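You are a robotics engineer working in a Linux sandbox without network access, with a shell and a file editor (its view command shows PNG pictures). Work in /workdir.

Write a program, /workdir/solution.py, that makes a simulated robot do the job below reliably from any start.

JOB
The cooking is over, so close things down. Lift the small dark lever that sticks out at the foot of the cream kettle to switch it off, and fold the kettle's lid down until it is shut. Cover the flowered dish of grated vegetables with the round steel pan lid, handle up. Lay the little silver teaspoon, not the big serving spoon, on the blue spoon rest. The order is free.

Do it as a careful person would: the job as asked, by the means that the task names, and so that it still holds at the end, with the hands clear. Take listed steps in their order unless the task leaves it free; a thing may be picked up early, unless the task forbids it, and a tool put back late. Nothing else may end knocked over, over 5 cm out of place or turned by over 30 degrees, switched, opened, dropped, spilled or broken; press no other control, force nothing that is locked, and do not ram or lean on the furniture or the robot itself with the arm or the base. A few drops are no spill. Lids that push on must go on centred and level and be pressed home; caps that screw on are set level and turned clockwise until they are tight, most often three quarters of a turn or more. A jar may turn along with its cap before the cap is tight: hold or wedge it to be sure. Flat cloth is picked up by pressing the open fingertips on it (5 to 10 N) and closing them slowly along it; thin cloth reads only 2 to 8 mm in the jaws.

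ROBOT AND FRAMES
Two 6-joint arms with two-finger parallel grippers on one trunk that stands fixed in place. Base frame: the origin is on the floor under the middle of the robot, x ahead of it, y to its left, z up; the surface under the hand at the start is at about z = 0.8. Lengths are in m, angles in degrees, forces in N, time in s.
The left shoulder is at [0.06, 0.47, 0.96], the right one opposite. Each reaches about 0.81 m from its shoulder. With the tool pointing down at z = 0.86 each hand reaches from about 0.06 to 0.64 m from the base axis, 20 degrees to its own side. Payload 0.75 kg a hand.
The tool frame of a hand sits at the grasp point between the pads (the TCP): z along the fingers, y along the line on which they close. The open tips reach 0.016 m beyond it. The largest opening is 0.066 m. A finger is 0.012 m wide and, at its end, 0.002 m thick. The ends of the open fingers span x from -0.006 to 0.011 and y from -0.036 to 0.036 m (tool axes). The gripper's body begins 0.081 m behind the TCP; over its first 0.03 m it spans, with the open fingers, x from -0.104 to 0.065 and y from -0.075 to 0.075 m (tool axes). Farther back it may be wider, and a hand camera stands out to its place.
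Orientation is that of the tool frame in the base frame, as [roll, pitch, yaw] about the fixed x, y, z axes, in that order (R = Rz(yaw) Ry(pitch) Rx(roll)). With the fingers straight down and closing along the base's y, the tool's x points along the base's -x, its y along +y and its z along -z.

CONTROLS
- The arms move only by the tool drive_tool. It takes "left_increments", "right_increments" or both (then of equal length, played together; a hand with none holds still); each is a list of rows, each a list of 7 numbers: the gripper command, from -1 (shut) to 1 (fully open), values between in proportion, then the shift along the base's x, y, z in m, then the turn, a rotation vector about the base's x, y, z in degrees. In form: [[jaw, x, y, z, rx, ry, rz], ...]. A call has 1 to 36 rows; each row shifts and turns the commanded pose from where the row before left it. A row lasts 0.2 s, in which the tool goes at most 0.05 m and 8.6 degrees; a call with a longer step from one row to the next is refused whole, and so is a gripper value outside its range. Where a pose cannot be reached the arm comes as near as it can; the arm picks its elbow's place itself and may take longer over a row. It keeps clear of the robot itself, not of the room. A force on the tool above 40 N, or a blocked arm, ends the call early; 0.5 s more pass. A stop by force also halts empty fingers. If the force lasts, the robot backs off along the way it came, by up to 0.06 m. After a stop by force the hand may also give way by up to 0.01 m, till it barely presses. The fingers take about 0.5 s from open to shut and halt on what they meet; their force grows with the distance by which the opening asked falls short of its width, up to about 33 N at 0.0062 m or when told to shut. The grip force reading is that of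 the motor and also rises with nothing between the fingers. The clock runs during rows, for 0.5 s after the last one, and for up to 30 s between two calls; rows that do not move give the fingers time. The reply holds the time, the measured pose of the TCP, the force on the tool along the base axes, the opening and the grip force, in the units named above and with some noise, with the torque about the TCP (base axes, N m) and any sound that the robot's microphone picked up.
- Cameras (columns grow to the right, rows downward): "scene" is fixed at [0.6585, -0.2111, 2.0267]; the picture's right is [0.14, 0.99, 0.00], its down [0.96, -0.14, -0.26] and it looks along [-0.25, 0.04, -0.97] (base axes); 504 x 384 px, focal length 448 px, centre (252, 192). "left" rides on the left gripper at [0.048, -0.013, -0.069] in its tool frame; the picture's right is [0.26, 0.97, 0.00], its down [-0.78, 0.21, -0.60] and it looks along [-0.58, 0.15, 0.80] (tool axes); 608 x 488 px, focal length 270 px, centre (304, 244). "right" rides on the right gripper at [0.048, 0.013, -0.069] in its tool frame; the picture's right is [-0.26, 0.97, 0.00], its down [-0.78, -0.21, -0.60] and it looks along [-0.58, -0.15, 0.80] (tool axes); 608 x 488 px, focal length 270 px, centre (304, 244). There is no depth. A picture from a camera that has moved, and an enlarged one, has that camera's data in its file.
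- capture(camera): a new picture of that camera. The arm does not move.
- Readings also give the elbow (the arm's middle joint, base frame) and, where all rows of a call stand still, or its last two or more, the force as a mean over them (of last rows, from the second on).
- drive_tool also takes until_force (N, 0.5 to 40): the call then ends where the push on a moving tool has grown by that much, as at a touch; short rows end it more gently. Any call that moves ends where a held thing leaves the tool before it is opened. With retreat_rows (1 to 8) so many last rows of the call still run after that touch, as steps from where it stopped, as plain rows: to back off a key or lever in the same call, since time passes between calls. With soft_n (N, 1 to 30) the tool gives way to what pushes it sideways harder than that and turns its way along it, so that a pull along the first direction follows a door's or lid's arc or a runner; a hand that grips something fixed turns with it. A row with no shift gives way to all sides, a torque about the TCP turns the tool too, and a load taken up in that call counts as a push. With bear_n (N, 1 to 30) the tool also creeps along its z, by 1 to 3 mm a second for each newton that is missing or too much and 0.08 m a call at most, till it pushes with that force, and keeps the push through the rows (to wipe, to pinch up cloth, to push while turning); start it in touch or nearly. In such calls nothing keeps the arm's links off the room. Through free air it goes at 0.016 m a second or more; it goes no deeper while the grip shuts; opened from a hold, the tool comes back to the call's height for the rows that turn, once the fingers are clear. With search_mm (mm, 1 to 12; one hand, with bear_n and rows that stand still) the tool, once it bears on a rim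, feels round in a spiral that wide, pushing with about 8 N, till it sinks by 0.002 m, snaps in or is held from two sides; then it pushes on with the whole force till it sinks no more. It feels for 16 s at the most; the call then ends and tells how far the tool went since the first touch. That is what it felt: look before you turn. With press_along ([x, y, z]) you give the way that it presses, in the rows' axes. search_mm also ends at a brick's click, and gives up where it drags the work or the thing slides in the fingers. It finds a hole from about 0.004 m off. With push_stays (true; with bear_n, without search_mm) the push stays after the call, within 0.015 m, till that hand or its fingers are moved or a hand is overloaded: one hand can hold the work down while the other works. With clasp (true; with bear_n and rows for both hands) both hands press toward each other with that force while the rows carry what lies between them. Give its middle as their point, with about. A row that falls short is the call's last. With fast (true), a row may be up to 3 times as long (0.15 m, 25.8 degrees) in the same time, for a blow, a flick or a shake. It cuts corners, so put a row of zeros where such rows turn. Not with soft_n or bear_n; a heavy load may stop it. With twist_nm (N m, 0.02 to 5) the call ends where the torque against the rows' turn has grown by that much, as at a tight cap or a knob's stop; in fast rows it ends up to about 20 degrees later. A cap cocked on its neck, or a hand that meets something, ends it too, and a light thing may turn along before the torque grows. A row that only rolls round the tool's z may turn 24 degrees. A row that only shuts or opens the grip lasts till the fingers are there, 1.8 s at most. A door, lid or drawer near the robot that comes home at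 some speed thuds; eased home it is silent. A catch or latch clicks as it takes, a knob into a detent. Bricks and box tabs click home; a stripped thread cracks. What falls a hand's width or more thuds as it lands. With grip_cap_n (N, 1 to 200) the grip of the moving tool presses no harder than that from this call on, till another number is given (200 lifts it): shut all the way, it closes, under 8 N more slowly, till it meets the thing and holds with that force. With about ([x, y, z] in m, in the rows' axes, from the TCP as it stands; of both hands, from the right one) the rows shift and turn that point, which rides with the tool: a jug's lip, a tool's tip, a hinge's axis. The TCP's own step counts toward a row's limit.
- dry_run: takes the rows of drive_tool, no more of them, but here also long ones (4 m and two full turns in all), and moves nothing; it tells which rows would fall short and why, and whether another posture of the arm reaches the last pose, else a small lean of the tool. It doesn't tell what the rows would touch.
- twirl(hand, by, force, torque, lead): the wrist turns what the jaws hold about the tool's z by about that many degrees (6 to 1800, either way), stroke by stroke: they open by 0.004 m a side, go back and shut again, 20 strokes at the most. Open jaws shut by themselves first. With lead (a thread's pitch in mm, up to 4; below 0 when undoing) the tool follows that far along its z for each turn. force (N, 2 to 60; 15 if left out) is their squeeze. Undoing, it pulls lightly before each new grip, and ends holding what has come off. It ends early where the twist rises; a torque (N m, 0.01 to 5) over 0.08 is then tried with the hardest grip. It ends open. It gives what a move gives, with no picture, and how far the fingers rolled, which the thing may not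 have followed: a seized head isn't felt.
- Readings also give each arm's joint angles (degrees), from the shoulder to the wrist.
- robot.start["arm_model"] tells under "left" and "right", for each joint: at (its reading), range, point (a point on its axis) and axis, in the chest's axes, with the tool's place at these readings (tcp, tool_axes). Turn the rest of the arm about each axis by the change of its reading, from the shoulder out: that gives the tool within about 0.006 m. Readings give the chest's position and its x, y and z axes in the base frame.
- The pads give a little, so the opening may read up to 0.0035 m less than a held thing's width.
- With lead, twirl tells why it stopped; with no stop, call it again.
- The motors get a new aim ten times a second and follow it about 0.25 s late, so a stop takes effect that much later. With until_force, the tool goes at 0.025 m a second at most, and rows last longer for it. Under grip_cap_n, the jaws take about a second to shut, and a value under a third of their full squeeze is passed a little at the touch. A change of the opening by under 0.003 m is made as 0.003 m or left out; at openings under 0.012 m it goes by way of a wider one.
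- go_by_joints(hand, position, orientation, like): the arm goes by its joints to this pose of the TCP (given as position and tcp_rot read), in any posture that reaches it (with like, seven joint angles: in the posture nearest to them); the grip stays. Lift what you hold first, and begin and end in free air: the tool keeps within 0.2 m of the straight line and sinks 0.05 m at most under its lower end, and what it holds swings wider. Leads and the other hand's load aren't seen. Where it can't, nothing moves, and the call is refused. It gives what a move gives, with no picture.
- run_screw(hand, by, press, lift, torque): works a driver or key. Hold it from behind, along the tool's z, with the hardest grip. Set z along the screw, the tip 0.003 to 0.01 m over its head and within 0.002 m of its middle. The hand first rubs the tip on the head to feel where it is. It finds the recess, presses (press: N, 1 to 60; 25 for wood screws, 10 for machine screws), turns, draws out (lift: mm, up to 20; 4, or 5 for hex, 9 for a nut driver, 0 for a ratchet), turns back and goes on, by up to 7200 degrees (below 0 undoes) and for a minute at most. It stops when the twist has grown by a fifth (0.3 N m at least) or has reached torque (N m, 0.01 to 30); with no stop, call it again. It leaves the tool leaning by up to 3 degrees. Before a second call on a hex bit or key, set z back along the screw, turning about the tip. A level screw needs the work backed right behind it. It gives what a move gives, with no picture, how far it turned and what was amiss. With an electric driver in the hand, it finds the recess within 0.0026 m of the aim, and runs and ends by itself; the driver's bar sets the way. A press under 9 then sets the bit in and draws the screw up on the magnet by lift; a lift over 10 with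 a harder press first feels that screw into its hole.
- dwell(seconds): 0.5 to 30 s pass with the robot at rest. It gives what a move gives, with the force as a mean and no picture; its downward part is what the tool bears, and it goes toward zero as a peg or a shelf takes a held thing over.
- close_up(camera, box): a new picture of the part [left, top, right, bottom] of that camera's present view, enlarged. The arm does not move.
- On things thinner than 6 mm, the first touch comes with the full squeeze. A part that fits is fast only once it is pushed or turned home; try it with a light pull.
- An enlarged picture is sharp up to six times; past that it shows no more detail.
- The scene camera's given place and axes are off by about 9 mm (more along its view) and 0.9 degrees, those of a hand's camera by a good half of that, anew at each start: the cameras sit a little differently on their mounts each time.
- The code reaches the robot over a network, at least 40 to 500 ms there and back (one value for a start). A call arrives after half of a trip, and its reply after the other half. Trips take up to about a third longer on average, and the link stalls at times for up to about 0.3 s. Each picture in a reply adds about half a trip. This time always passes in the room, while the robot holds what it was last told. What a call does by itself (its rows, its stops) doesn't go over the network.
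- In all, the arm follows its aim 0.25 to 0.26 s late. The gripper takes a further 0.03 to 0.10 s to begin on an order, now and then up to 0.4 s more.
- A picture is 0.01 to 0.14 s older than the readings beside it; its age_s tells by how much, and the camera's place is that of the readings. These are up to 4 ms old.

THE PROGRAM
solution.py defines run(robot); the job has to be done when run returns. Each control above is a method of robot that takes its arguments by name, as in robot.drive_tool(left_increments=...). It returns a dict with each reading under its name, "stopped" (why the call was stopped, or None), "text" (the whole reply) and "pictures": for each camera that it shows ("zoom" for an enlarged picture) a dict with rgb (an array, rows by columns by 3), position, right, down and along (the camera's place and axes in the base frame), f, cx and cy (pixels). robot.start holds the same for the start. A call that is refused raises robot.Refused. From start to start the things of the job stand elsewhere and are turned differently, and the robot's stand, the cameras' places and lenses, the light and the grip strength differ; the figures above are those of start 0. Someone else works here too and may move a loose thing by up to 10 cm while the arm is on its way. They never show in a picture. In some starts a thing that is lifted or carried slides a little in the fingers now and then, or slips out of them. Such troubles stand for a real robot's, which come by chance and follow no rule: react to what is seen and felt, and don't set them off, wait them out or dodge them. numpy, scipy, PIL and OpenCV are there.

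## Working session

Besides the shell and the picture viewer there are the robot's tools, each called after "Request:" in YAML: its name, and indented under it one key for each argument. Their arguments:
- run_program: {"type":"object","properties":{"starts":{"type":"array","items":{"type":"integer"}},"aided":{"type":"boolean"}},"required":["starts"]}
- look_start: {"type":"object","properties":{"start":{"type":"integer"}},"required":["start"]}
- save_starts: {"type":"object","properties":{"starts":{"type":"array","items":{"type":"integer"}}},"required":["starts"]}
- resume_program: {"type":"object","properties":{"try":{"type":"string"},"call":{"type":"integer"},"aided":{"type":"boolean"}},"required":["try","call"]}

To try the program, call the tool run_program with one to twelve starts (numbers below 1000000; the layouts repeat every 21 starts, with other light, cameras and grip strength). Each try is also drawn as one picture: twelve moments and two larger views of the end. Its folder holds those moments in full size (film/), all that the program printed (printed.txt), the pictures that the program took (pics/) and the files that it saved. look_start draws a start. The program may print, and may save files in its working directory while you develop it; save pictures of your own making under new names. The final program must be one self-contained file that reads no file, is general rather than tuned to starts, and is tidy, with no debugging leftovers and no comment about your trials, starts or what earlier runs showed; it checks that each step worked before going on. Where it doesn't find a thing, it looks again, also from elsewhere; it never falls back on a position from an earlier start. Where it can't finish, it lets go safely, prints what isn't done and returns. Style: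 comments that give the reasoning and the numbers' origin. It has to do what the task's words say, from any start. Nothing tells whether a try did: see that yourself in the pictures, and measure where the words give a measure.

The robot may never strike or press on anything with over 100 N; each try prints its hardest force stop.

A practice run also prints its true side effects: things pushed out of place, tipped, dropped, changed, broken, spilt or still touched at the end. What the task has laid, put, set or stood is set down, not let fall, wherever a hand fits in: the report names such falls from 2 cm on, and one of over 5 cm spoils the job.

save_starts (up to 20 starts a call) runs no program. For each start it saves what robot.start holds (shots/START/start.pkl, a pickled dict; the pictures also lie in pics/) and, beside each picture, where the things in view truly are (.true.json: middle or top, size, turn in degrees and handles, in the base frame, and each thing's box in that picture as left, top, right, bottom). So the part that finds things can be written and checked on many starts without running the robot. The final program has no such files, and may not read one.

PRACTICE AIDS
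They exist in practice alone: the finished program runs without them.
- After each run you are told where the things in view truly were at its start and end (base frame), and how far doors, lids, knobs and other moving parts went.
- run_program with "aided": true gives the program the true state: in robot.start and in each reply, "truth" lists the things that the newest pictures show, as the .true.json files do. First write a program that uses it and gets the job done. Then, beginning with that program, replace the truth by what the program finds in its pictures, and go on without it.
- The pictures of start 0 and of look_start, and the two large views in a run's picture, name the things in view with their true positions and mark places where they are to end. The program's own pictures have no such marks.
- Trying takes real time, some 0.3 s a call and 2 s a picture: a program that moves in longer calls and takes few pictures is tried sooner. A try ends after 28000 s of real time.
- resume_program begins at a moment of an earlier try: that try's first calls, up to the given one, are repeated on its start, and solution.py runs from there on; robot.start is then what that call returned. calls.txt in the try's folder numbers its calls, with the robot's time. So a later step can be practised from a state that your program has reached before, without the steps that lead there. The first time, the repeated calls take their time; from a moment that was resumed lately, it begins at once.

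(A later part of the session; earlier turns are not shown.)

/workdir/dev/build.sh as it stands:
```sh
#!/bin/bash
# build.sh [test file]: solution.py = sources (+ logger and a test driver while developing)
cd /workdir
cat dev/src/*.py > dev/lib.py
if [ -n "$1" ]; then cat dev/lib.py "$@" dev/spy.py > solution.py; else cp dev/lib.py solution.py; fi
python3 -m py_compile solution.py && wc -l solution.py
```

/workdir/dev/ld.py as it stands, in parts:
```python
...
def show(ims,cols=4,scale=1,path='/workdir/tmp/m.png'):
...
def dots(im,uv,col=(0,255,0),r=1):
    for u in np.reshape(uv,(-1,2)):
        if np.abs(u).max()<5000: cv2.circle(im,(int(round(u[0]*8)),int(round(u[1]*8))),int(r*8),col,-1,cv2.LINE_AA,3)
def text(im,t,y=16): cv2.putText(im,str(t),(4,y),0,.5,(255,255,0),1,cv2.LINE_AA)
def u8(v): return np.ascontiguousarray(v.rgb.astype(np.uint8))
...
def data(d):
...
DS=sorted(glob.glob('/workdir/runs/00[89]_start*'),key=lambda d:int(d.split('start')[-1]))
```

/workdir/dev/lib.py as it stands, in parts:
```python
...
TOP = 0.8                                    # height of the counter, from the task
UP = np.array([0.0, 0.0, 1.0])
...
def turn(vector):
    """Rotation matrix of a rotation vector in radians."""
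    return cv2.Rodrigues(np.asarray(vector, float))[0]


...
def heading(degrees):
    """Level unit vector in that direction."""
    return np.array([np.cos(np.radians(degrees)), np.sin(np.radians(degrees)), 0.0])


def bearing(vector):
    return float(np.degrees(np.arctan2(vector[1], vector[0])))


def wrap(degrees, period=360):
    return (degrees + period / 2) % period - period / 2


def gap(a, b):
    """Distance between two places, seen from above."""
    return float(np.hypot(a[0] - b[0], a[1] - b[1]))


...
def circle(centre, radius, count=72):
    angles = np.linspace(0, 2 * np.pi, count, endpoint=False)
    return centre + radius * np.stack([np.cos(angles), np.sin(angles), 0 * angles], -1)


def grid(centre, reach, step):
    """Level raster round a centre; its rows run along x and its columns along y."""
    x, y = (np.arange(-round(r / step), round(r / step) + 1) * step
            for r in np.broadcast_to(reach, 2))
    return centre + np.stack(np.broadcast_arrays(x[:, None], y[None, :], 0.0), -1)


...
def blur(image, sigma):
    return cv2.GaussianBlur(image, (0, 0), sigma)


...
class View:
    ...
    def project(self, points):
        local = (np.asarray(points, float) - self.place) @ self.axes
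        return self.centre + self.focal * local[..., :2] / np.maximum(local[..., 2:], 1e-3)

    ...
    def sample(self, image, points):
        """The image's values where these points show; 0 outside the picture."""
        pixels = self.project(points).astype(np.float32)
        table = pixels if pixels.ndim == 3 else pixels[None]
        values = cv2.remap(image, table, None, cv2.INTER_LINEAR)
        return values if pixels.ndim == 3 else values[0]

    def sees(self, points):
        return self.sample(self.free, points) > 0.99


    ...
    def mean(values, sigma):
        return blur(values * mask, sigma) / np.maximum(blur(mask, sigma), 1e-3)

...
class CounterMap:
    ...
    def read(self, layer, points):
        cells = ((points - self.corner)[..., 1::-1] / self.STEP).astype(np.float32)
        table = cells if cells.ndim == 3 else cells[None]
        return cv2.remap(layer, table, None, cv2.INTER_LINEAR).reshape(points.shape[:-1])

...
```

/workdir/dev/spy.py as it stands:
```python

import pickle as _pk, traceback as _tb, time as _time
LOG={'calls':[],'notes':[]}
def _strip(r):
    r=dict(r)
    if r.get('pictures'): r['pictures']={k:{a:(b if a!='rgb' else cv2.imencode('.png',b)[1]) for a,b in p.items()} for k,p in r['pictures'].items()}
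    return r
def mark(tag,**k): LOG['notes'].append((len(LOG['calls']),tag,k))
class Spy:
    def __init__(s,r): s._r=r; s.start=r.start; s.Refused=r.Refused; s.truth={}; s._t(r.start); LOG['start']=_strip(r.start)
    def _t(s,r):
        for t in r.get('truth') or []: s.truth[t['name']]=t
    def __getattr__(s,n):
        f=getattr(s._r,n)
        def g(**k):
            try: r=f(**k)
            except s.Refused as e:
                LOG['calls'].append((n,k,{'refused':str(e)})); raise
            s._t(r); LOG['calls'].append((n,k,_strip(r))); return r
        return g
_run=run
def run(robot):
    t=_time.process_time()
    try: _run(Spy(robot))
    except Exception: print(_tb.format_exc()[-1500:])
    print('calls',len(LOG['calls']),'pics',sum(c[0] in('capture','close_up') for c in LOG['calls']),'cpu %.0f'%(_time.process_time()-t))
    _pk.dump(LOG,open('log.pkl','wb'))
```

```bash
cd /workdir; cat > dev/src/40_find.py <<'E'
# ---------------------------------------------------------------- colours

def hues(view):
    """Brightness, ln(red / green) and ln(green / blue) of each pixel.

    The ratios hardly change with the light.  Wood has about 0.45 and 0.4, steel and white
    china 0 to 0.15 in both, the rest -0.5 and -0.6, the vegetables 0.15 and 1.2.
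    """
    red, green, blue = np.moveaxis(blur(view.rgb, 0.6) + 6, -1, 0)
    return np.maximum(np.maximum(red, green), blue), np.log(red / green), np.log(green / blue)


def ramp(values, none, full):
    return np.clip((values - none) / (full - none), 0, 1)


def greyness(view):
    _, warm, _ = hues(view)
    return ramp(warm, 0.4, 0.05) * ramp(warm, -0.4, -0.1)


def blueness(view):
    _, warm, yellow = hues(view)
    return ramp(warm + yellow, 0.3, -0.6)


def yellowness(view):
    _, warm, yellow = hues(view)
    return ramp(yellow - 2 * np.abs(warm), 0.1, 0.6)


def whiteness(view):
    bright, warm, yellow = hues(view)
    return ramp(bright, 80, 130) * ramp(warm, 0.35, 0.18) * ramp(np.abs(yellow), 0.6, 0.35)


def blackness(view):
    bright, warm, yellow = hues(view)
    return ramp(bright, 125, 85) * ramp(np.abs(warm), 0.35, 0.15)


# ---------------------------------------------------------------- flat things, by their outline

class Sighted:
    """Where a thing is: the middle of its foot, its yaw, and how well it fitted (0 to 1)."""

    def __init__(self, place, yaw=0.0, score=0.0):
        self.place, self.yaw, self.score = np.array(place, float), float(yaw), float(score)

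    def points(self, own):
        """Points given in the thing's own axes, in the map."""
        return self.place + np.asarray(own, float) @ turn(np.radians(self.yaw) * UP).T


def climb(score, guess, strides):
    """The best pose near a guess, by score(thing, stride), in ever smaller strides (m)."""
    def posed(v):
        return Sighted(guess.place + [v[0] / 1000, v[1] / 1000, 0], guess.yaw + v[2])

    best = np.zeros(3)
    for stride in strides:
        start = best + 700 * stride * np.eye(4, 3, -1)
        best = minimize(lambda v: -score(posed(v), stride), best, method='Nelder-Mead',
                        options=dict(initial_simplex=start, xatol=0.1, fatol=1e-3, maxfev=150)).x
    return posed(best)


class Outline:
    """The rim of a thing that is the same on both sides of its x axis.

    It fits where the measure of its colour is high just inside and low just outside.
    """

    def __init__(self, stations, colour, yaws=(0,), slant=0.0):
        """'stations' are (x, half width, height) from end to end; 'slant' is dz/dy."""
        side = np.array(stations, float)
        run = np.r_[0, np.cumsum(np.linalg.norm(np.diff(side[:, :2], axis=0), axis=1))]
        even = (np.arange(50) + 0.5) / 50 * run[-1]
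        side = np.column_stack([np.interp(even, run, column) for column in side.T])
        normals = np.cross(UP, np.gradient(side, axis=0))
        normals /= np.linalg.norm(normals, axis=1, keepdims=True)
        self.edge = np.vstack([side, side * [1, -1, 1]])
        self.edge[:, 2] += slant * self.edge[:, 1]
        self.normals = np.vstack([normals, normals * [1, -1, 1]])
        self.colour, self.yaws = colour, np.array(yaws)

    def pairs(self, width):
        """Points that far inside and outside the rim, but never past the middle line."""
        inward = np.minimum(width, np.abs(self.edge[:, 1:2] / self.normals[:, 1:2]))
        return self.edge - inward * self.normals, self.edge + width * self.normals

    def layers(self, view):
        return self.colour(view)[..., None]

    def steps(self, inner, outer, seen):
        return inner[:, 0] - outer[:, 0], seen

    def contrast(self, view, layers, thing, width):
        """Mean step across the rim; it falls off where less than 60 % of it is in view."""
        points = np.stack([thing.points(p) for p in self.pairs(width)])
        inner, outer = view.sample(layers, points).reshape(2, len(self.edge), -1)
        steps, seen = self.steps(inner, outer, view.sees(points).all(0))
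        return float(np.sum(steps * seen) / max(seen.sum(), 0.6 * len(seen)))

    def fit(self, view, guess, layers=None):
        """The best fit near a guess, scored across 0.003 m each way."""
        layers = self.layers(view) if layers is None else layers
        found = climb(lambda thing, width: self.contrast(view, layers, thing, width),
                      guess, (0.005, 0.0025, 0.0015))
        found.score = self.contrast(view, layers, found, 0.003)
        if len(self.yaws) == 1:
            found.yaw = guess.yaw
        return found

    def sift(self, flat):
        return flat

    def search(self, view, centre, reach, count=4):
        """The likeliest places, best first, within that reach of a centre at foot height."""
        layers = self.layers(view)
        step, height = 0.002, self.edge[:, 2].mean()
        half = int(np.abs(self.edge[:, :2]).max() / step) + 5
        raster = grid(centre + height * UP, np.add(reach, half * step), step)
        seen = view.sees(raster).astype(np.float32)
        flat = view.sample(np.ascontiguousarray(layers[..., 0]), raster) * seen
        # What is hidden is filled in from its surroundings, so that it makes no edges.
        flat = np.where(seen > 0, flat, blur(flat, 6) / np.maximum(blur(seen, 6), 0.01))
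        flat = blur(self.sift(flat), 0.8)
        scores = []
        for yaw in self.yaws:
            kernel = np.zeros((2 * half + 1,) * 2, np.float32)
            for sign, own in zip((1, -1), self.pairs(0.005)):
                cells = np.round(Sighted(np.zeros(3), yaw).points(own) / step).astype(int) + half
                np.add.at(kernel, (cells[:, 0], cells[:, 1]), sign)
            scores.append(cv2.matchTemplate(flat, kernel, cv2.TM_CCORR))
        scores, found = np.array(scores), []
        for _ in range(count):
            which, row, column = np.unravel_index(scores.argmax(), scores.shape)
            guess = Sighted(raster[row + half, column + half] - height * UP, self.yaws[which])
            found.append(self.fit(view, guess, layers))
            alike = np.abs(wrap(self.yaws - guess.yaw)) < 30
            scores[alike, max(row - 10, 0):row + 11, max(column - 10, 0):column + 11] = -1e9
        return sorted(found, key=lambda thing: -thing.score)


class Slender(Outline):
    """A thin steel thing: it must stand out on both sides at once, as no mere edge does.

    Glare turns the wood as grey as steel, so a step in brightness counts as well.
    """

    def layers(self, view):
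        bright, warm, yellow = hues(view)
        return np.dstack([self.colour(view), warm / 0.3, yellow / 0.4, np.log(bright) / 0.9])

    def steps(self, inner, outer, seen):
        steps = np.sqrt(inner[:, 0]) * np.tanh(np.linalg.norm((inner - outer)[:, 1:], axis=1))
        return steps.reshape(2, -1).min(0), seen.reshape(2, -1).all(0)

    def sift(self, flat):
        """Leave out whatever is wider than 0.04 m."""
        disc = cv2.getStructuringElement(cv2.MORPH_ELLIPSE, (21, 21))
        return cv2.morphologyEx(flat, cv2.MORPH_TOPHAT, disc)


def arc(centre, length, width, height, first=180, last=0):
    """Stations along half an ellipse, or part of it."""
    return [(centre + length * np.cos(a), width * np.sin(a), height)
            for a in np.radians(np.linspace(first, last, 25))]


# Shapes as triangulated from pictures, from the middle of each thing's foot; x points to the
# bowl of the spoon and of the rest.  At 0.14 m the outline fits no serving spoon.  The rest
# has a round bottom and lies tipped by 8 degrees.
ALL_ROUND = np.arange(0, 360, 4)
SPOON = Slender(arc(-0.066, 0.004, 0.0047, 0.002, 180, 90)
                + [(-0.043, 0.0045, 0.0025), (-0.006, 0.0029, 0.0096), (0.012, 0.0023, 0.013),
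                   (0.021, 0.0027, 0.013)] + arc(0.046, 0.0235, 0.0145, 0.0097, 165, 0),
                greyness, ALL_ROUND)
REST = Outline(arc(-0.086, 0.023, 0.0238, 0.0105, 180, 90) + [(-0.012, 0.0245, 0.0147)]
               + arc(0.05, 0.0595, 0.0475, 0.018, 145, 0), blueness, ALL_ROUND, slant=0.14)
DISH_RADIUS, DISH_HEIGHT, LID_RADIUS = 0.0875, 0.05, 0.0825
DISH = Outline(arc(0, DISH_RADIUS, DISH_RADIUS, DISH_HEIGHT), whiteness)
LID = Outline(arc(0, LID_RADIUS, LID_RADIUS, 0.003), greyness)
KETTLE_BASE = Outline(arc(0, 0.09, 0.09, 0.012), blackness)
STRAP = np.array([(x, 0, np.interp(abs(x), [0.025, 0.047], [0.033, 0.012]))
                  for x in np.linspace(-0.055, 0.055, 45)])


def strap_direction(view, lid):
    """(yaw, strength) of the lid's strap handle: a line of sharp edges on smooth steel."""
    size = view.focal * 0.001 / np.linalg.norm(lid.place - view.place)
    light = np.log(hues(view)[0] + 15)
    sharp = np.abs(blur(light, 0.6 * size) - blur(light, 2.5 * size))
    sharp = np.minimum(sharp / 0.15, 1) * ramp(yellowness(view), 0.3, 0)
    strip = STRAP + np.linspace(-0.005, 0.005, 7)[:, None, None] * [0, 1, 0]
    yaws = np.arange(0, 180)
    points = np.array([Sighted(lid.place, yaw).points(strip).reshape(-1, 3) for yaw in yaws])
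    seen = view.sees(points)
    strengths = np.sum(view.sample(sharp, points) * seen, 1) / np.maximum(seen.sum(1), 100)
    return yaws[strengths.argmax()], strengths.max() - np.median(strengths)


E
cat > dev/src/45_kettle.py <<'E'
# ---------------------------------------------------------------- the kettle

SPACING = 0.005                              # between the points that stand for a surface


def lathe(*profile):
    """Points on a round body with this profile of (radius, height)."""
    rings = []
    for a, b in zip(np.array(profile), np.array(profile)[1:]):
        for radius, z in np.linspace(a, b, int(np.linalg.norm(b - a) / SPACING) + 2):
            rings.append(circle(z * UP, radius, int(2 * np.pi * radius / SPACING) + 1))
    return np.vstack(rings)


def rod(a, b, radius):
    """Points on a rod with round ends."""
    way = np.subtract(b, a)
    length = np.linalg.norm(way)
    tube = lathe((0, -radius), (0.7 * radius, -0.7 * radius), (radius, 0), (radius, length),
                 (0.7 * radius, length + 0.7 * radius), (0, length + radius))
    tilt = np.arccos(way[2] / length) * heading(bearing(way) + 90)
    return a + tube @ turn(tilt).T


def block(low, high):
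    """Points on the faces of a box."""
    lines = [np.linspace(a, b, int((b - a) / SPACING) + 2) for a, b in zip(low, high)]
    points = np.array(list(itertools.product(*lines)))
    return points[np.any((points == low) | (points == high), 1)]


# The kettle as triangulated from pictures: from the middle of its foot, x to the spout.
LEVER_BEARING = 120
LAMP = 0.1145 * heading(LEVER_BEARING) + 0.033 * UP      # in the middle of the lever's paddle
LEVER = np.vstack([block((0.103, -0.013, 0.026), (0.130, 0.013, 0.033)),
                   block((0.078, -0.004, 0.031), (0.103, 0.004, 0.037))]
                  ) @ turn(np.radians(LEVER_BEARING) * UP).T
HINGE = np.array([-0.062, 0.0, 0.215])
WIDE_OPEN = 82
BASE = lathe((0.0895, 0), (0.0895, 0.021), (0.078, 0.023))
BODY = lathe((0.078, 0.023), (0.061, 0.212))
MOUTH = np.vstack([lathe((0.061, 0.212), (0, 0.212)), rod([0.05, 0, 0.2], [0.078, 0, 0.206], 0.007)])
GRIP_LINE = [(-0.075, 0, 0.06), (-0.112, 0, 0.06), (-0.126, 0, 0.08), (-0.122, 0, 0.17),
             (-0.105, 0, 0.195), (-0.065, 0, 0.198)]
GRIP = [rod(a, b, 0.011) for a, b in zip(GRIP_LINE, GRIP_LINE[1:])]
FLAP = lathe((0, 0.213), (0.06, 0.213), (0.06, 0.219), (0, 0.226))
FLAP = FLAP[FLAP[:, 0] < 0.052]
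KNOB = lathe((0.006, 0.225), (0.012, 0.236), (0, 0.243))


def swung(points, angle):
    """Points of the shut kettle lid, with the lid open by that angle."""
    return HINGE + (points - HINGE) @ turn([0, -np.radians(angle), 0]).T


def kettle_parts(angle):
    """The kettle's convex parts from the bottom up, each with whether it is cream."""
    dark = [MOUTH] + GRIP + [swung(FLAP, angle), swung(KNOB, angle)]
    return [(BASE, False), (LEVER, False), (BODY, True)] + [(part, False) for part in dark]


def kettle_match(view, layers, kettle, parts):
    """How much of a drawing of the kettle from above has the right colour, less how much has not."""
    hulls = [(view.project(kettle.points(part)), cream) for part, cream in parts]
    every = np.vstack([hull for hull, _ in hulls])
    low = np.clip(np.int32(every.min(0)) - 1, 0, np.array(layers.shape[1::-1]) - 2)
    window = layers[low[1]:max(int(every[:, 1].max()), low[1]) + 2,
                    low[0]:max(int(every[:, 0].max()), low[0]) + 2]
    drawing = np.zeros(window.shape, np.uint8)
    for hull, cream in hulls:
        cv2.fillConvexPoly(drawing, cv2.convexHull(np.int32(16 * (hull - low))),
                           (not cream, cream), shift=4)
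    # A kettle covers about 0.035 m2 of the counter.
    full = 0.035 * (view.focal / np.linalg.norm(view.place - kettle.place)) ** 2
    return float(np.sum(drawing * window)) / full


def corners(parts):
    """The parts with only as many of their points as a drawing needs."""
    ways = lathe(*[(0.012 * np.sin(a), 0.012 * np.cos(a)) for a in np.linspace(0, np.pi, 5)])
    ways = np.vstack([ways, circle(np.zeros(3), 1, 24) + 0.3 * UP, circle(np.zeros(3), 1, 24) - 0.3 * UP])
    return [(part[np.unique(np.argmax(part @ ways.T, 0))], cream) for part, cream in parts]


def find_kettle(view, centre, reach):
    """The kettle in a view from above, with its lid's angle as 'open_by'."""
    layers = 2 * np.dstack([blackness(view), whiteness(view)]) - 1
    layers *= view.free[..., None]
    shapes = {angle: corners(kettle_parts(angle)) for angle in (0, 20, 40, 60, WIDE_OPEN)}
    guesses = [(Sighted(base.place, yaw), angle) for base in KETTLE_BASE.search(view, centre, reach, 5)
               for yaw in range(0, 360, 12) for angle in (0, WIDE_OPEN)]
    kettle, angle = max(guesses, key=lambda g: kettle_match(view, layers, g[0], shapes[g[1]]))
    kettle = climb(lambda thing, _: kettle_match(view, layers, thing, shapes[angle]), kettle, (0.008, 0.003))
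    kettle.score, kettle.open_by = max((kettle_match(view, layers, kettle, parts), angle)
                                       for angle, parts in shapes.items())
    return kettle


E
dev/build.sh dev/t_data.py
cat > tmp/a.py <<'E'
import sys; sys.path.insert(0,'dev')
from ld import *
C=np.array([.52,-.22,TOP]); res={}; ims=[]
for d in DS:
    D=data(d); v=D['survey']; T=D['truth0']; s=d[-7:]
    for n,O in (('teaspoon',SPOON),('spoon rest',REST),('flowered bowl',DISH),('steel pan lid',LID)):
        t=time.time(); F=O.search(v,C,(.32,.5)); c=np.array(T[n]['centre'])
        res[d,n]=F[0]
        s+=' | %s %.1fs '%(n[:5],time.time()-t)+' '.join('%s%.2f'%('*' if gap(f.place,c)<.045 else '',f.score) for f in F[:3])
        if len(O.yaws)>1: s+=' dy %.0f'%wrap(F[0].yaw-T[n]['yaw'])
    s+=' strap %d %.2f'%strap_direction(v,F[0])+' (%.2f)'%strap_direction(v,F[1])[1]
    t=time.time(); K=find_kettle(v,C,(.32,.5)); res[d,'kettle']=K
    print(s,'K %.1fs %.2f %.0f %d'%(time.time()-t,K.score,K.yaw,K.open_by))
    if d[-1] in '07':
      for w,r in ((v,1),(D['kside'],1),(D['lever1'],1)):
        P=[w.project(K.points(p)) for p,_ in kettle_parts(82)]; A=np.vstack(P); c=(A.min(0)+A.max(0))/2; sc=min(200/(np.ptp(A,axis=0).max()/2),3)
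        if w is D['lever1']: c=w.project(K.points(LAMP))+[0,50]; sc=2
        im=cv2.warpAffine(u8(w),np.float32([[sc,0,220-sc*c[0]],[0,sc,220-sc*c[1]]]),(440,440),flags=cv2.INTER_CUBIC)
        for p in P: cv2.polylines(im,[cv2.convexHull(np.int32((p-c)*sc+220))],True,(0,255,0),1)
        ims.append(im)
pickle.dump(res,open('tmp/res.pkl','wb')); show(ims,3)
E
python3 tmp/a.py
```

```text
952 solution.py
_start0 | teasp 0.8s *0.69 0.58 0.57 dy 1 | spoon 0.7s *0.89 *0.89 *0.88 dy -0 | flowe 0.2s *1.00 0.34 0.33 | steel 0.2s *0.60 0.30 0.30 strap 43 0.45 (0.10) K 0.8s 0.82 91 82
_start1 | teasp 0.6s *0.74 0.57 0.56 dy -0 | spoon 0.6s *0.93 *0.93 *0.29 dy -1 | flowe 0.2s *0.99 0.34 0.27 | steel 0.2s *0.59 0.33 0.30 strap 41 0.43 (0.09) K 0.6s 0.64 90 82
_start3 | teasp 0.8s 0.89 *0.66 0.61 dy 9 | spoon 0.7s *0.92 *0.92 *0.92 dy 0 | flowe 0.2s *1.00 0.30 0.27 | steel 0.2s *0.65 0.30 0.29 strap 41 0.46 (0.01) K 0.8s 0.83 91 82
_start5 | teasp 0.7s *0.78 0.58 0.58 dy 0 | spoon 0.6s *0.91 *0.91 *0.31 dy -0 | flowe 0.2s *0.98 0.33 0.31 | steel 0.2s *0.68 0.30 0.29 strap 42 0.43 (0.10) K 0.7s 0.82 92 82
_start7 | teasp 0.8s 0.62 0.59 0.56 dy 20 | spoon 0.7s *0.81 *0.80 *0.31 dy -1 | flowe 0.2s *0.62 0.33 0.28 | steel 0.2s *0.61 0.28 0.27 strap 39 0.33 (0.02) K 0.7s 0.90 90 82
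_start8 | teasp 0.6s *0.71 0.56 0.55 dy 0 | spoon 0.5s *0.81 *0.81 *0.81 dy -0 | flowe 0.2s *0.58 0.35 0.32 | steel 0.1s *0.62 0.29 0.28 strap 43 0.34 (0.23) K 0.5s 0.67 90 82
_start9 | teasp 0.8s 0.87 0.57 0.54 dy 174 | spoon 0.8s *0.94 *0.94 *0.94 dy 0 | flowe 0.2s *1.00 0.30 0.27 | steel 0.2s *0.65 0.33 0.31 strap 41 0.37 (0.08) K 0.6s 0.54 90 82
start11 | teasp 0.6s *0.65 0.56 0.55 dy 1 | spoon 0.5s *0.93 *0.93 *0.93 dy 0 | flowe 0.2s *1.00 0.32 0.27 | steel 0.2s *0.65 0.31 0.31 strap 42 0.42 (0.07) K 0.6s 0.62 90 82
start18 | teasp 0.8s 0.87 *0.70 0.60 dy -145 | spoon 0.7s *0.89 *0.89 *0.89 dy -1 | flowe 0.2s *1.00 0.29 0.25 | steel 0.1s *0.68 0.31 0.30 strap 42 0.44 (0.24) K 0.6s 0.80 92 82
start19 | teasp 0.6s 0.74 *0.70 0.54 dy 171 | spoon 0.6s *0.90 *0.90 *0.89 dy 0 | flowe 0.2s *1.00 0.28 0.25 | steel 0.2s *0.62 0.29 0.28 strap 42 0.46 (0.05) K 0.6s 0.75 92 82
```

View /workdir/tmp/m.png

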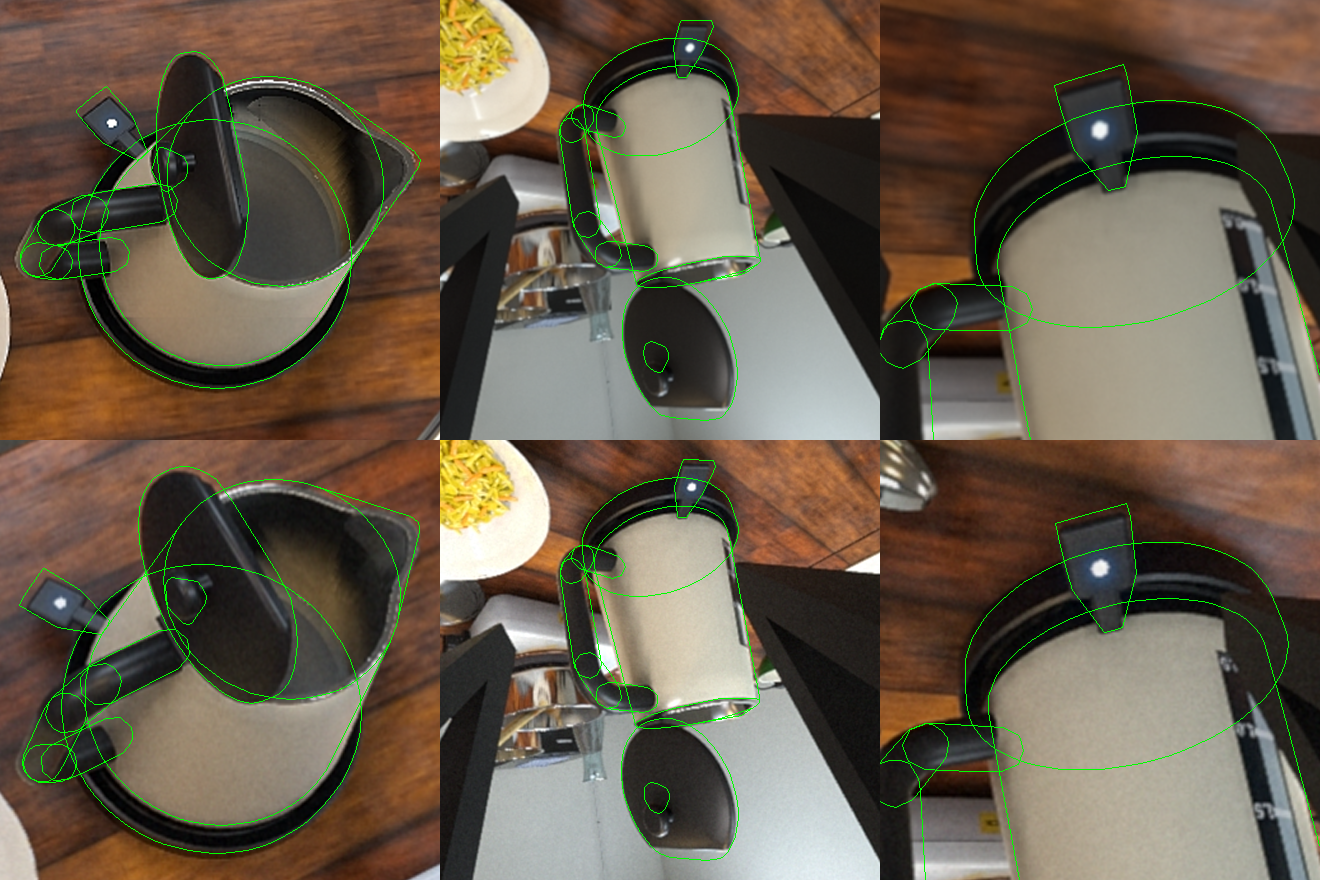

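```bash
cd /workdir; cat > tmp/a.py <<'E'
import sys; sys.path.insert(0,'dev')
from ld import *
C=np.array([.52,-.22,TOP]); ims=[]
for d in [DS[i] for i in (2,4,6,9)]:
    D=data(d); v=D['survey']
    for f in SPOON.search(v,C,(.32,.5),10):
        G=f.points(grid(np.array([0,0,.008]),(.085,.04),.0008)); im=v.sample(v.rgb,G).clip(0,255).astype(np.uint8); dots(im,(SPOON.edge[:,1::-1]+[.04,.085])/.0008,(0,255,0),.4); text(im,'%.2f'%f.score); ims.append(im)
show(ims,10)
E
python3 tmp/a.py
```

```text
(no output)
```

View /workdir/tmp/m.png

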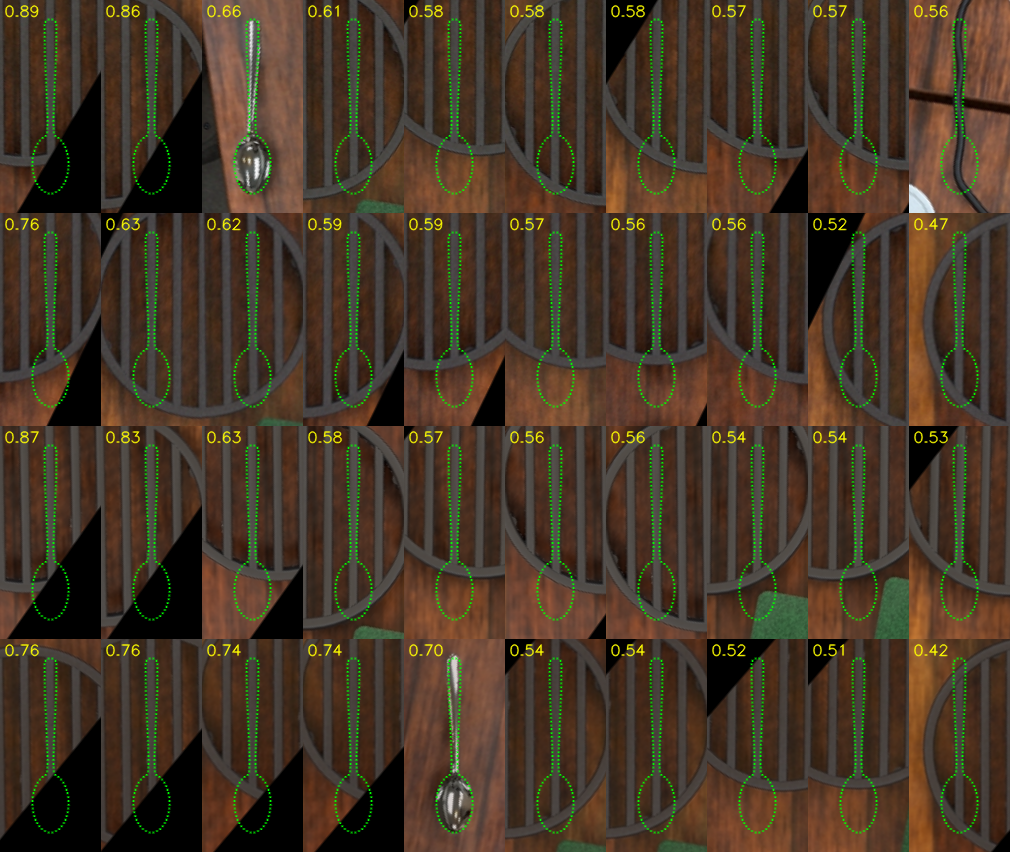

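```bash
cd /workdir; python3 - <<'E'
p='dev/src/40_find.py'; s=open(p).read()
a=s.index("class Sighted:"); b=s.index("def arc(")
s=s[:a]+'''class Sighted:
    """Where a thing is: the middle of its foot, its yaw, and how well it fitted (0 to 1)."""

    def __init__(self, place, yaw=0.0, size=1.0):
        self.place, self.yaw, self.size = np.array(place, float), float(yaw), size
        self.score = 0.0

    def points(self, own):
        """Points given in the thing's own axes, in the map."""
        return self.place + self.size * np.asarray(own, float) @ turn(np.radians(self.yaw) * UP).T


def climb(score, guess, strides, is_round=False):
    """The best pose near a guess, by score(thing, stride), in ever smaller strides (m).

    A round thing has no yaw to fit; its size is fitted instead, as the map's scale is up
    to 2.5 % off.
    """
    def posed(v):
        place = guess.place + [v[0] / 1000, v[1] / 1000, 0]
        if is_round:
            return Sighted(place, guess.yaw, 1 + 0.03 * np.tanh(v[2] / 3))
        return Sighted(place, guess.yaw + v[2])

    best = np.zeros(3)
    for stride in strides:
        start = best + 700 * stride * np.eye(4, 3, -1)
        best = minimize(lambda v: -score(posed(v), stride), best, method='Nelder-Mead',
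                        options=dict(initial_simplex=start, xatol=0.1, fatol=1e-3, maxfev=150)).x
    return posed(best)


class Outline:
    """The rim of a thing that is the same on both sides of its x axis.

    It fits where the measure of its colour is high just inside and low just outside.
    """

    def __init__(self, stations, colour, neck=None, slant=0.0):
        """'stations' are (x, half width, height) from end to end; 'slant' is dz/dy.

        A thing without a neck is round; else handle and bowl, which meet at x = neck,
        must both fit: the bars of a trivet make good handles.
        """
        side = np.array(stations, float)
        run = np.r_[0, np.cumsum(np.linalg.norm(np.diff(side[:, :2], axis=0), axis=1))]
        even = (np.arange(50) + 0.5) / 50 * run[-1]
        side = np.column_stack([np.interp(even, run, column) for column in side.T])
        normals = np.cross(UP, np.gradient(side, axis=0))
        normals /= np.linalg.norm(normals, axis=1, keepdims=True)
        self.edge = np.vstack([side, side * [1, -1, 1]])
        self.edge[:, 2] += slant * self.edge[:, 1]
        self.normals = np.vstack([normals, normals * [1, -1, 1]])
        self.colour, self.is_round = colour, neck is None
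        x = self.edge[:, 0]
        self.parts = np.array([np.isfinite(x)] if self.is_round else [x < neck, x >= neck])

    def pairs(self, width):
        """Points that far inside and outside the rim, but never past the middle line."""
        inward = np.minimum(width, np.abs(self.edge[:, 1:2] / self.normals[:, 1:2]))
        return self.edge - inward * self.normals, self.edge + width * self.normals

    def layers(self, view):
        return self.colour(view)[..., None]

    def steps(self, inner, outer, seen):
        return inner[:, 0] - outer[:, 0], seen

    def contrast(self, view, layers, thing, width, partly):
        """Mean step across the rim; it falls off where too little of it is in view."""
        points = np.stack([thing.points(p) for p in self.pairs(width)])
        inner, outer = view.sample(layers, points).reshape(2, len(self.edge), -1)
        steps, seen = self.steps(inner, outer, view.sees(points).all(0))
        if partly:
            return float(np.sum(steps * seen) / max(seen.sum(), 0.25 * len(seen)))
        means = self.parts @ (steps * seen) / np.maximum(self.parts @ (1.0 * seen), 0.6 * self.parts.sum(1))
        return float(np.prod(np.maximum(means, 1e-3)) ** (1 / len(means)))

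    def fit(self, view, guess, layers=None, partly=False):
        """The best fit near a guess, scored across 0.003 m each way."""
        layers = self.layers(view) if layers is None else layers
        found = climb(lambda thing, width: self.contrast(view, layers, thing, width, partly),
                      guess, (0.005, 0.0025, 0.0015), self.is_round)
        found.score = self.contrast(view, layers, found, 0.003, partly)
        return found

    def sift(self, flat):
        return flat

    def search(self, view, centre, reach, count=4):
        """The likeliest places, best first, within that reach of a centre at foot height."""
        layers = self.layers(view)
        step, height = 0.002, self.edge[:, 2].mean()
        half = int(np.abs(self.edge[:, :2]).max() / step) + 5
        raster = grid(centre + height * UP, np.add(reach, half * step), step)
        seen = view.sees(raster).astype(np.float32)
        flat = view.sample(np.ascontiguousarray(layers[..., 0]), raster) * seen
        # What is hidden is filled in from its surroundings, so that it makes no edges.
        flat = np.where(seen > 0, flat, blur(flat, 6) / np.maximum(blur(seen, 6), 0.01))
        flat = blur(self.sift(flat), 0.8)
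        yaws = np.arange(0, 1 if self.is_round else 360, 4)
        scores = np.ones((len(yaws),) + tuple(np.array(flat.shape) - 2 * half), np.float32)
        for (which, yaw), part in itertools.product(enumerate(yaws), self.parts):
            kernel = np.zeros((2 * half + 1,) * 2, np.float32)
            for sign, own in zip((1, -1), self.pairs(0.005)):
                cells = np.int32(np.round(Sighted(np.zeros(3), yaw).points(own[part]) / step)) + half
                np.add.at(kernel, (cells[:, 0], cells[:, 1]), sign)
            scores[which] *= np.maximum(cv2.matchTemplate(flat, kernel, cv2.TM_CCORR), 0)
        found = []
        for _ in range(count):
            which, row, column = np.unravel_index(scores.argmax(), scores.shape)
            guess = Sighted(raster[row + half, column + half] - height * UP, yaws[which])
            found.append(self.fit(view, guess, layers))
            alike = np.abs(wrap(yaws - guess.yaw)) < 30
            scores[alike, max(row - 10, 0):row + 11, max(column - 10, 0):column + 11] = -1
        return sorted(found, key=lambda thing: -thing.score)


class Slender(Outline):
    """A thin steel thing: it must stand out on both sides at once, as no mere edge does.

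    Glare turns the wood as grey as steel, so a step in brightness counts as well.
    """

    def layers(self, view):
        bright, warm, yellow = hues(view)
        return np.dstack([self.colour(view), warm / 0.3, yellow / 0.4, np.log(bright) / 0.9])

    def steps(self, inner, outer, seen):
        steps = np.sqrt(inner[:, 0]) * np.tanh(np.linalg.norm((inner - outer)[:, 1:], axis=1))
        # The better side counts a little, for a spoon that lies along the counter's edge.
        steps = 0.8 * steps.reshape(2, -1).min(0) + 0.2 * steps.reshape(2, -1).max(0)
        return np.tile(steps, 2), np.tile(seen.reshape(2, -1).all(0), 2)

    def sift(self, flat):
        """Leave out whatever is wider than 0.04 m."""
        disc = cv2.getStructuringElement(cv2.MORPH_ELLIPSE, (21, 21))
        return cv2.morphologyEx(flat, cv2.MORPH_TOPHAT, disc)


'''+s[b:]
s=s.replace("ALL_ROUND = np.arange(0, 360, 4)\n","").replace("greyness, ALL_ROUND)","greyness, neck=0.023)").replace("blueness, ALL_ROUND, slant","blueness, neck=0.0, slant")
open(p,'w').write(s)
p='dev/src/45_kettle.py'; s=open(p).read()
s=s.replace("FLAP[:, 0] < 0.052","FLAP[:, 0] < 0.048").replace("KNOB = lathe((0.006, 0.225), (0.012, 0.236), (0, 0.243))","KNOB = lathe((0.004, 0.225), (0.011, 0.237), (0, 0.244)) + [0.013, 0, 0]")
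s=s.replace("(0.0895, 0.021), (0.078, 0.023))","(0.0895, 0.022), (0.078, 0.027))").replace("BODY = lathe((0.078, 0.023)","BODY = lathe((0.078, 0.027)").replace("(0.130, 0.013, 0.033)","(0.128, 0.013, 0.033)").replace("(-0.112, 0, 0.06), (-0.126, 0, 0.08), (-0.122, 0, 0.17)","(-0.114, 0, 0.06), (-0.129, 0, 0.08), (-0.124, 0, 0.17)")
open(p,'w').write(s)
E
dev/build.sh dev/t_data.py
cat > tmp/a.py <<'E'
import sys; sys.path.insert(0,'dev')
from ld import *
C=np.array([.52,-.22,TOP]); res={}; ims=[]
for d in DS:
    D=data(d); v=D['survey']; T=D['truth0']; s=d[-7:]
    for n,O,H in (('teaspoon',SPOON,('cal','kside','spoon1','spoon2')),('spoon rest',REST,('rest',)),('flowered bowl',DISH,('cal',)),('steel pan lid',LID,('lid1','lid2'))):
        t=time.time(); F=O.search(v,C,(.32,.5)); c=np.array(T[n]['centre'])
        res[d,n]=f=F[0]
        s+='\n   %s %.1fs '%(n[:5],time.time()-t)+' '.join('%s%.2f'%('*' if gap(f.place,c)<.045 else '',f.score) for f in F[:3])
        for h in H:
            g=O.fit(D[h],f,partly=True); dd=(g.place-f.place)@turn(np.radians(f.yaw)*UP)
            s+=' | %s %.2f %.1f %.1f %.1f'%(h,g.score,dd[0]*1e3,dd[1]*1e3,g.yaw-f.yaw)
            if h[:3]=='lid': s+=' st %d %.2f'%strap_direction(D[h],g)
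    s=s.split('\n'); print(s[0],s[1]); print('      ',s[2],s[3],s[4])
    res[d,'kettle']=find_kettle(v,C,(.32,.5))
pickle.dump(res,open('tmp/res.pkl','wb'))
E
python3 tmp/a.py
```

```text
969 solution.py
_start0    teasp 0.8s *0.72 0.43 0.40 | cal 0.88 -0.4 0.3 0.1 | kside 0.00 0.0 0.0 0.0 | spoon1 0.82 0.4 0.2 0.2 | spoon2 0.11 31.1 39.0 24.1
          spoon 0.9s *0.87 *0.86 *0.30 | rest 0.85 -2.5 0.0 -0.1    flowe 0.2s *1.00 0.40 0.33 | cal 0.91 -2.2 -0.8 0.0    steel 0.2s *0.60 0.35 0.34 | lid1 0.71 -0.8 2.4 0.0 st 41 0.18 | lid2 0.90 2.5 2.6 0.0 st 47 0.31
_start1    teasp 0.9s *0.76 0.45 0.42 | cal 0.81 -0.6 -0.2 -0.1 | kside 0.07 0.6 3.4 1.6 | spoon1 0.81 0.7 1.1 -0.2 | spoon2 0.75 1.5 0.9 -0.5
          spoon 0.8s *0.93 *0.93 *0.29 | rest 0.92 0.3 -0.2 -0.0    flowe 0.1s *0.99 0.36 0.36 | cal 0.95 -2.0 -1.5 0.0    steel 0.1s *0.59 0.39 0.34 | lid1 0.77 0.3 3.5 0.0 st 42 0.23 | lid2 0.85 2.6 1.4 0.0 st 43 0.39
_start3    teasp 0.9s *0.70 0.57 0.45 | cal 0.77 0.3 -0.4 -0.2 | kside 0.00 0.0 0.0 0.0 | spoon1 0.84 0.0 0.1 -0.1 | spoon2 0.86 0.7 0.2 0.0
          spoon 0.8s *0.92 *0.92 *0.92 | rest 0.90 0.1 0.8 0.4    flowe 0.1s *0.99 0.35 0.28 | cal 0.85 -4.3 -1.5 0.0    steel 0.2s *0.65 0.33 0.32 | lid1 0.80 -0.6 3.0 0.0 st 43 0.23 | lid2 0.85 2.3 2.5 0.0 st 45 0.31
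_start5    teasp 0.8s *0.79 0.44 0.42 | cal 0.94 0.7 -0.1 -0.1 | kside 0.00 0.0 0.0 0.0 | spoon1 0.92 0.3 0.9 -0.1 | spoon2 0.87 1.9 1.5 -0.7
          spoon 0.8s *0.92 *0.92 *0.31 | rest 0.94 -1.2 -0.7 -0.5    flowe 0.1s *0.98 0.37 0.35 | cal 0.87 -3.0 -0.5 0.0    steel 0.1s *0.68 0.35 0.34 | lid1 0.78 2.7 2.6 0.0 st 50 0.28 | lid2 0.03 8.5 -37.4 0.0 st 121 0.12
_start7    teasp 0.8s *0.68 0.47 0.45 | cal 0.86 -0.7 -0.5 0.2 | kside 0.90 1.5 0.0 -0.7 | spoon1 0.85 2.5 -0.9 -0.1 | spoon2 0.82 -1.5 -0.9 0.6
          spoon 0.8s *0.81 *0.81 *0.31 | rest 0.81 -2.4 1.1 1.3    flowe 0.1s *0.99 0.37 0.31 | cal 0.87 -2.8 -0.9 0.0    steel 0.1s *0.71 0.31 0.30 | lid1 0.74 0.6 1.9 0.0 st 42 0.24 | lid2 0.89 2.8 1.8 0.0 st 44 0.30
_start8    teasp 1.1s *0.74 0.40 0.40 | cal 0.85 -0.5 0.3 0.3 | kside 0.89 -2.3 0.0 -0.4 | spoon1 0.80 -1.3 0.1 0.2 | spoon2 0.77 -0.8 0.0 -0.0
          spoon 1.0s *0.80 *0.80 *0.80 | rest 0.72 2.2 -0.3 -0.0    flowe 0.2s *1.00 0.41 0.34 | cal 0.89 -2.8 -1.6 0.0    steel 0.2s *0.65 0.34 0.32 | lid1 0.65 1.0 1.9 0.0 st 38 0.27 | lid2 0.81 2.4 2.7 0.0 st 41 0.32
_start9    teasp 1.0s 0.53 0.47 0.44 | cal 0.37 -1.4 1.7 8.7 | kside 0.00 0.0 0.0 0.0 | spoon1 0.00 0.0 0.0 0.0 | spoon2 0.00 0.0 0.0 0.0
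          spoon 1.0s *0.94 *0.94 *0.94 | rest 0.90 -2.4 -0.8 0.2    flowe 0.2s *1.00 0.37 0.27 | cal 0.75 -3.8 -2.9 0.0    steel 0.2s *0.64 0.38 0.36 | lid1 0.77 -0.2 4.7 0.0 st 43 0.17 | lid2 0.83 2.0 2.6 0.0 st 44 0.33
start11    teasp 1.1s *0.67 0.53 0.40 | cal 0.67 0.2 0.5 -0.7 | kside 0.00 0.0 0.0 0.0 | spoon1 0.77 0.4 -0.6 -0.3 | spoon2 0.07 18.8 21.4 41.5
          spoon 1.0s *0.94 *0.94 *0.93 | rest 0.91 0.8 -0.2 0.4    flowe 0.2s *0.51 0.38 0.33 | cal 0.89 -5.3 -4.9 0.0    steel 0.2s *0.64 0.37 0.36 | lid1 0.78 0.1 3.8 0.0 st 42 0.26 | lid2 0.86 2.9 1.8 0.0 st 45 0.33
start18    teasp 1.1s *0.71 0.51 0.45 | cal 0.87 2.6 0.4 0.5 | kside 0.60 0.7 1.3 -0.6 | spoon1 0.80 1.2 -0.2 0.4 | spoon2 0.78 0.6 0.3 1.0
          spoon 1.0s *0.90 *0.90 *0.27 | rest 0.93 0.8 -0.3 -0.3    flowe 0.2s *1.00 0.33 0.24 | cal 0.88 -2.9 -0.6 0.0    steel 0.2s *0.70 0.35 0.34 | lid1 0.84 1.1 4.1 0.0 st 42 0.25 | lid2 0.96 2.2 2.3 0.0 st 42 0.40
start19    teasp 1.0s *0.70 0.58 0.43 | cal 0.89 -0.5 -0.5 -0.4 | kside 0.22 -0.5 -2.3 0.7 | spoon1 0.83 -0.0 -0.8 -0.8 | spoon2 0.74 6.2 -1.0 -0.9
          spoon 1.0s *0.90 *0.90 *0.90 | rest 0.96 -2.9 0.0 0.3    flowe 0.2s *1.00 0.30 0.24 | cal 0.86 -2.5 -0.5 0.0    steel 0.2s *0.64 0.33 0.30 | lid1 0.78 -0.1 2.6 0.0 st 48 0.21 | lid2 0.89 1.7 2.1 0.0 st 42 0.32
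```

```bash
cd /workdir; python3 - <<'E'
p='dev/src/40_find.py'; s=open(p).read()
old=s[s.index('        """Mean step across the rim; it falls'):s.index("        if partly:")]
s=s.replace(old,'''        """Mean step across the rim; it falls off where too little of it is in view.

        Steps of three widths make a peak at the best fit, where one would make a plateau.
        """
        points = thing.points([self.pairs(share * width) for share in (0.4, 0.7, 1)])
        points = points.swapaxes(0, 1).reshape(6, -1, 3)
        inner, outer = view.sample(layers, points).reshape(2, 3, len(self.edge), -1)
        steps, seen = self.steps(inner, outer, view.sees(points).all(0))
''')
s=s.replace("return inner[:, 0] - outer[:, 0], seen","return np.mean(inner - outer, 0)[:, 0], seen")
s=s.replace("steps = np.sqrt(inner[:, 0]) * np.tanh(np.linalg.norm((inner - outer)[:, 1:], axis=1))","steps = np.mean(np.sqrt(inner[..., 0]) * np.tanh(np.linalg.norm((inner - outer)[..., 1:], axis=-1)), 0)")
s=s.replace("guess, (0.005, 0.0025, 0.0015), self.is_round)","guess, (0.008, 0.004, 0.002), self.is_round)").replace("found, 0.003, partly)","found, 0.004, partly)").replace("scored across 0.003 m each way","scored across up to 0.004 m each way")
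s=s.replace("LID_RADIUS, LID_RADIUS, 0.003)","LID_RADIUS, LID_RADIUS, 0.005)").replace("= 0.0875, 0.05, 0.0825","= 0.0875, 0.048, 0.0825")
open(p,'w').write(s)
E
dev/build.sh dev/t_data.py
cat > tmp/b.py <<'E'
import sys; sys.path.insert(0,'dev')
from ld import *
ims=[]
for i in (6,3,7,4):
    D=data(DS[i]); v=D['survey']; c=np.array(D['truth0']['teaspoon']['centre'])
    G=grid(c,(.09,.13),.002); L=v.sample(SPOON.layers(v),G); g=L[...,0]
    med=cv2.medianBlur(np.uint8(L[...,3]*.9*40),21)/36.
    e=g*np.tanh(np.abs(L[...,3]-med)*2)
    ims+=[v.sample(v.rgb,G),g*255,SPOON.sift(np.ascontiguousarray(g))*255,e*255]
show(ims,4,2)
E
python3 tmp/b.py
```

```text
973 solution.py
```

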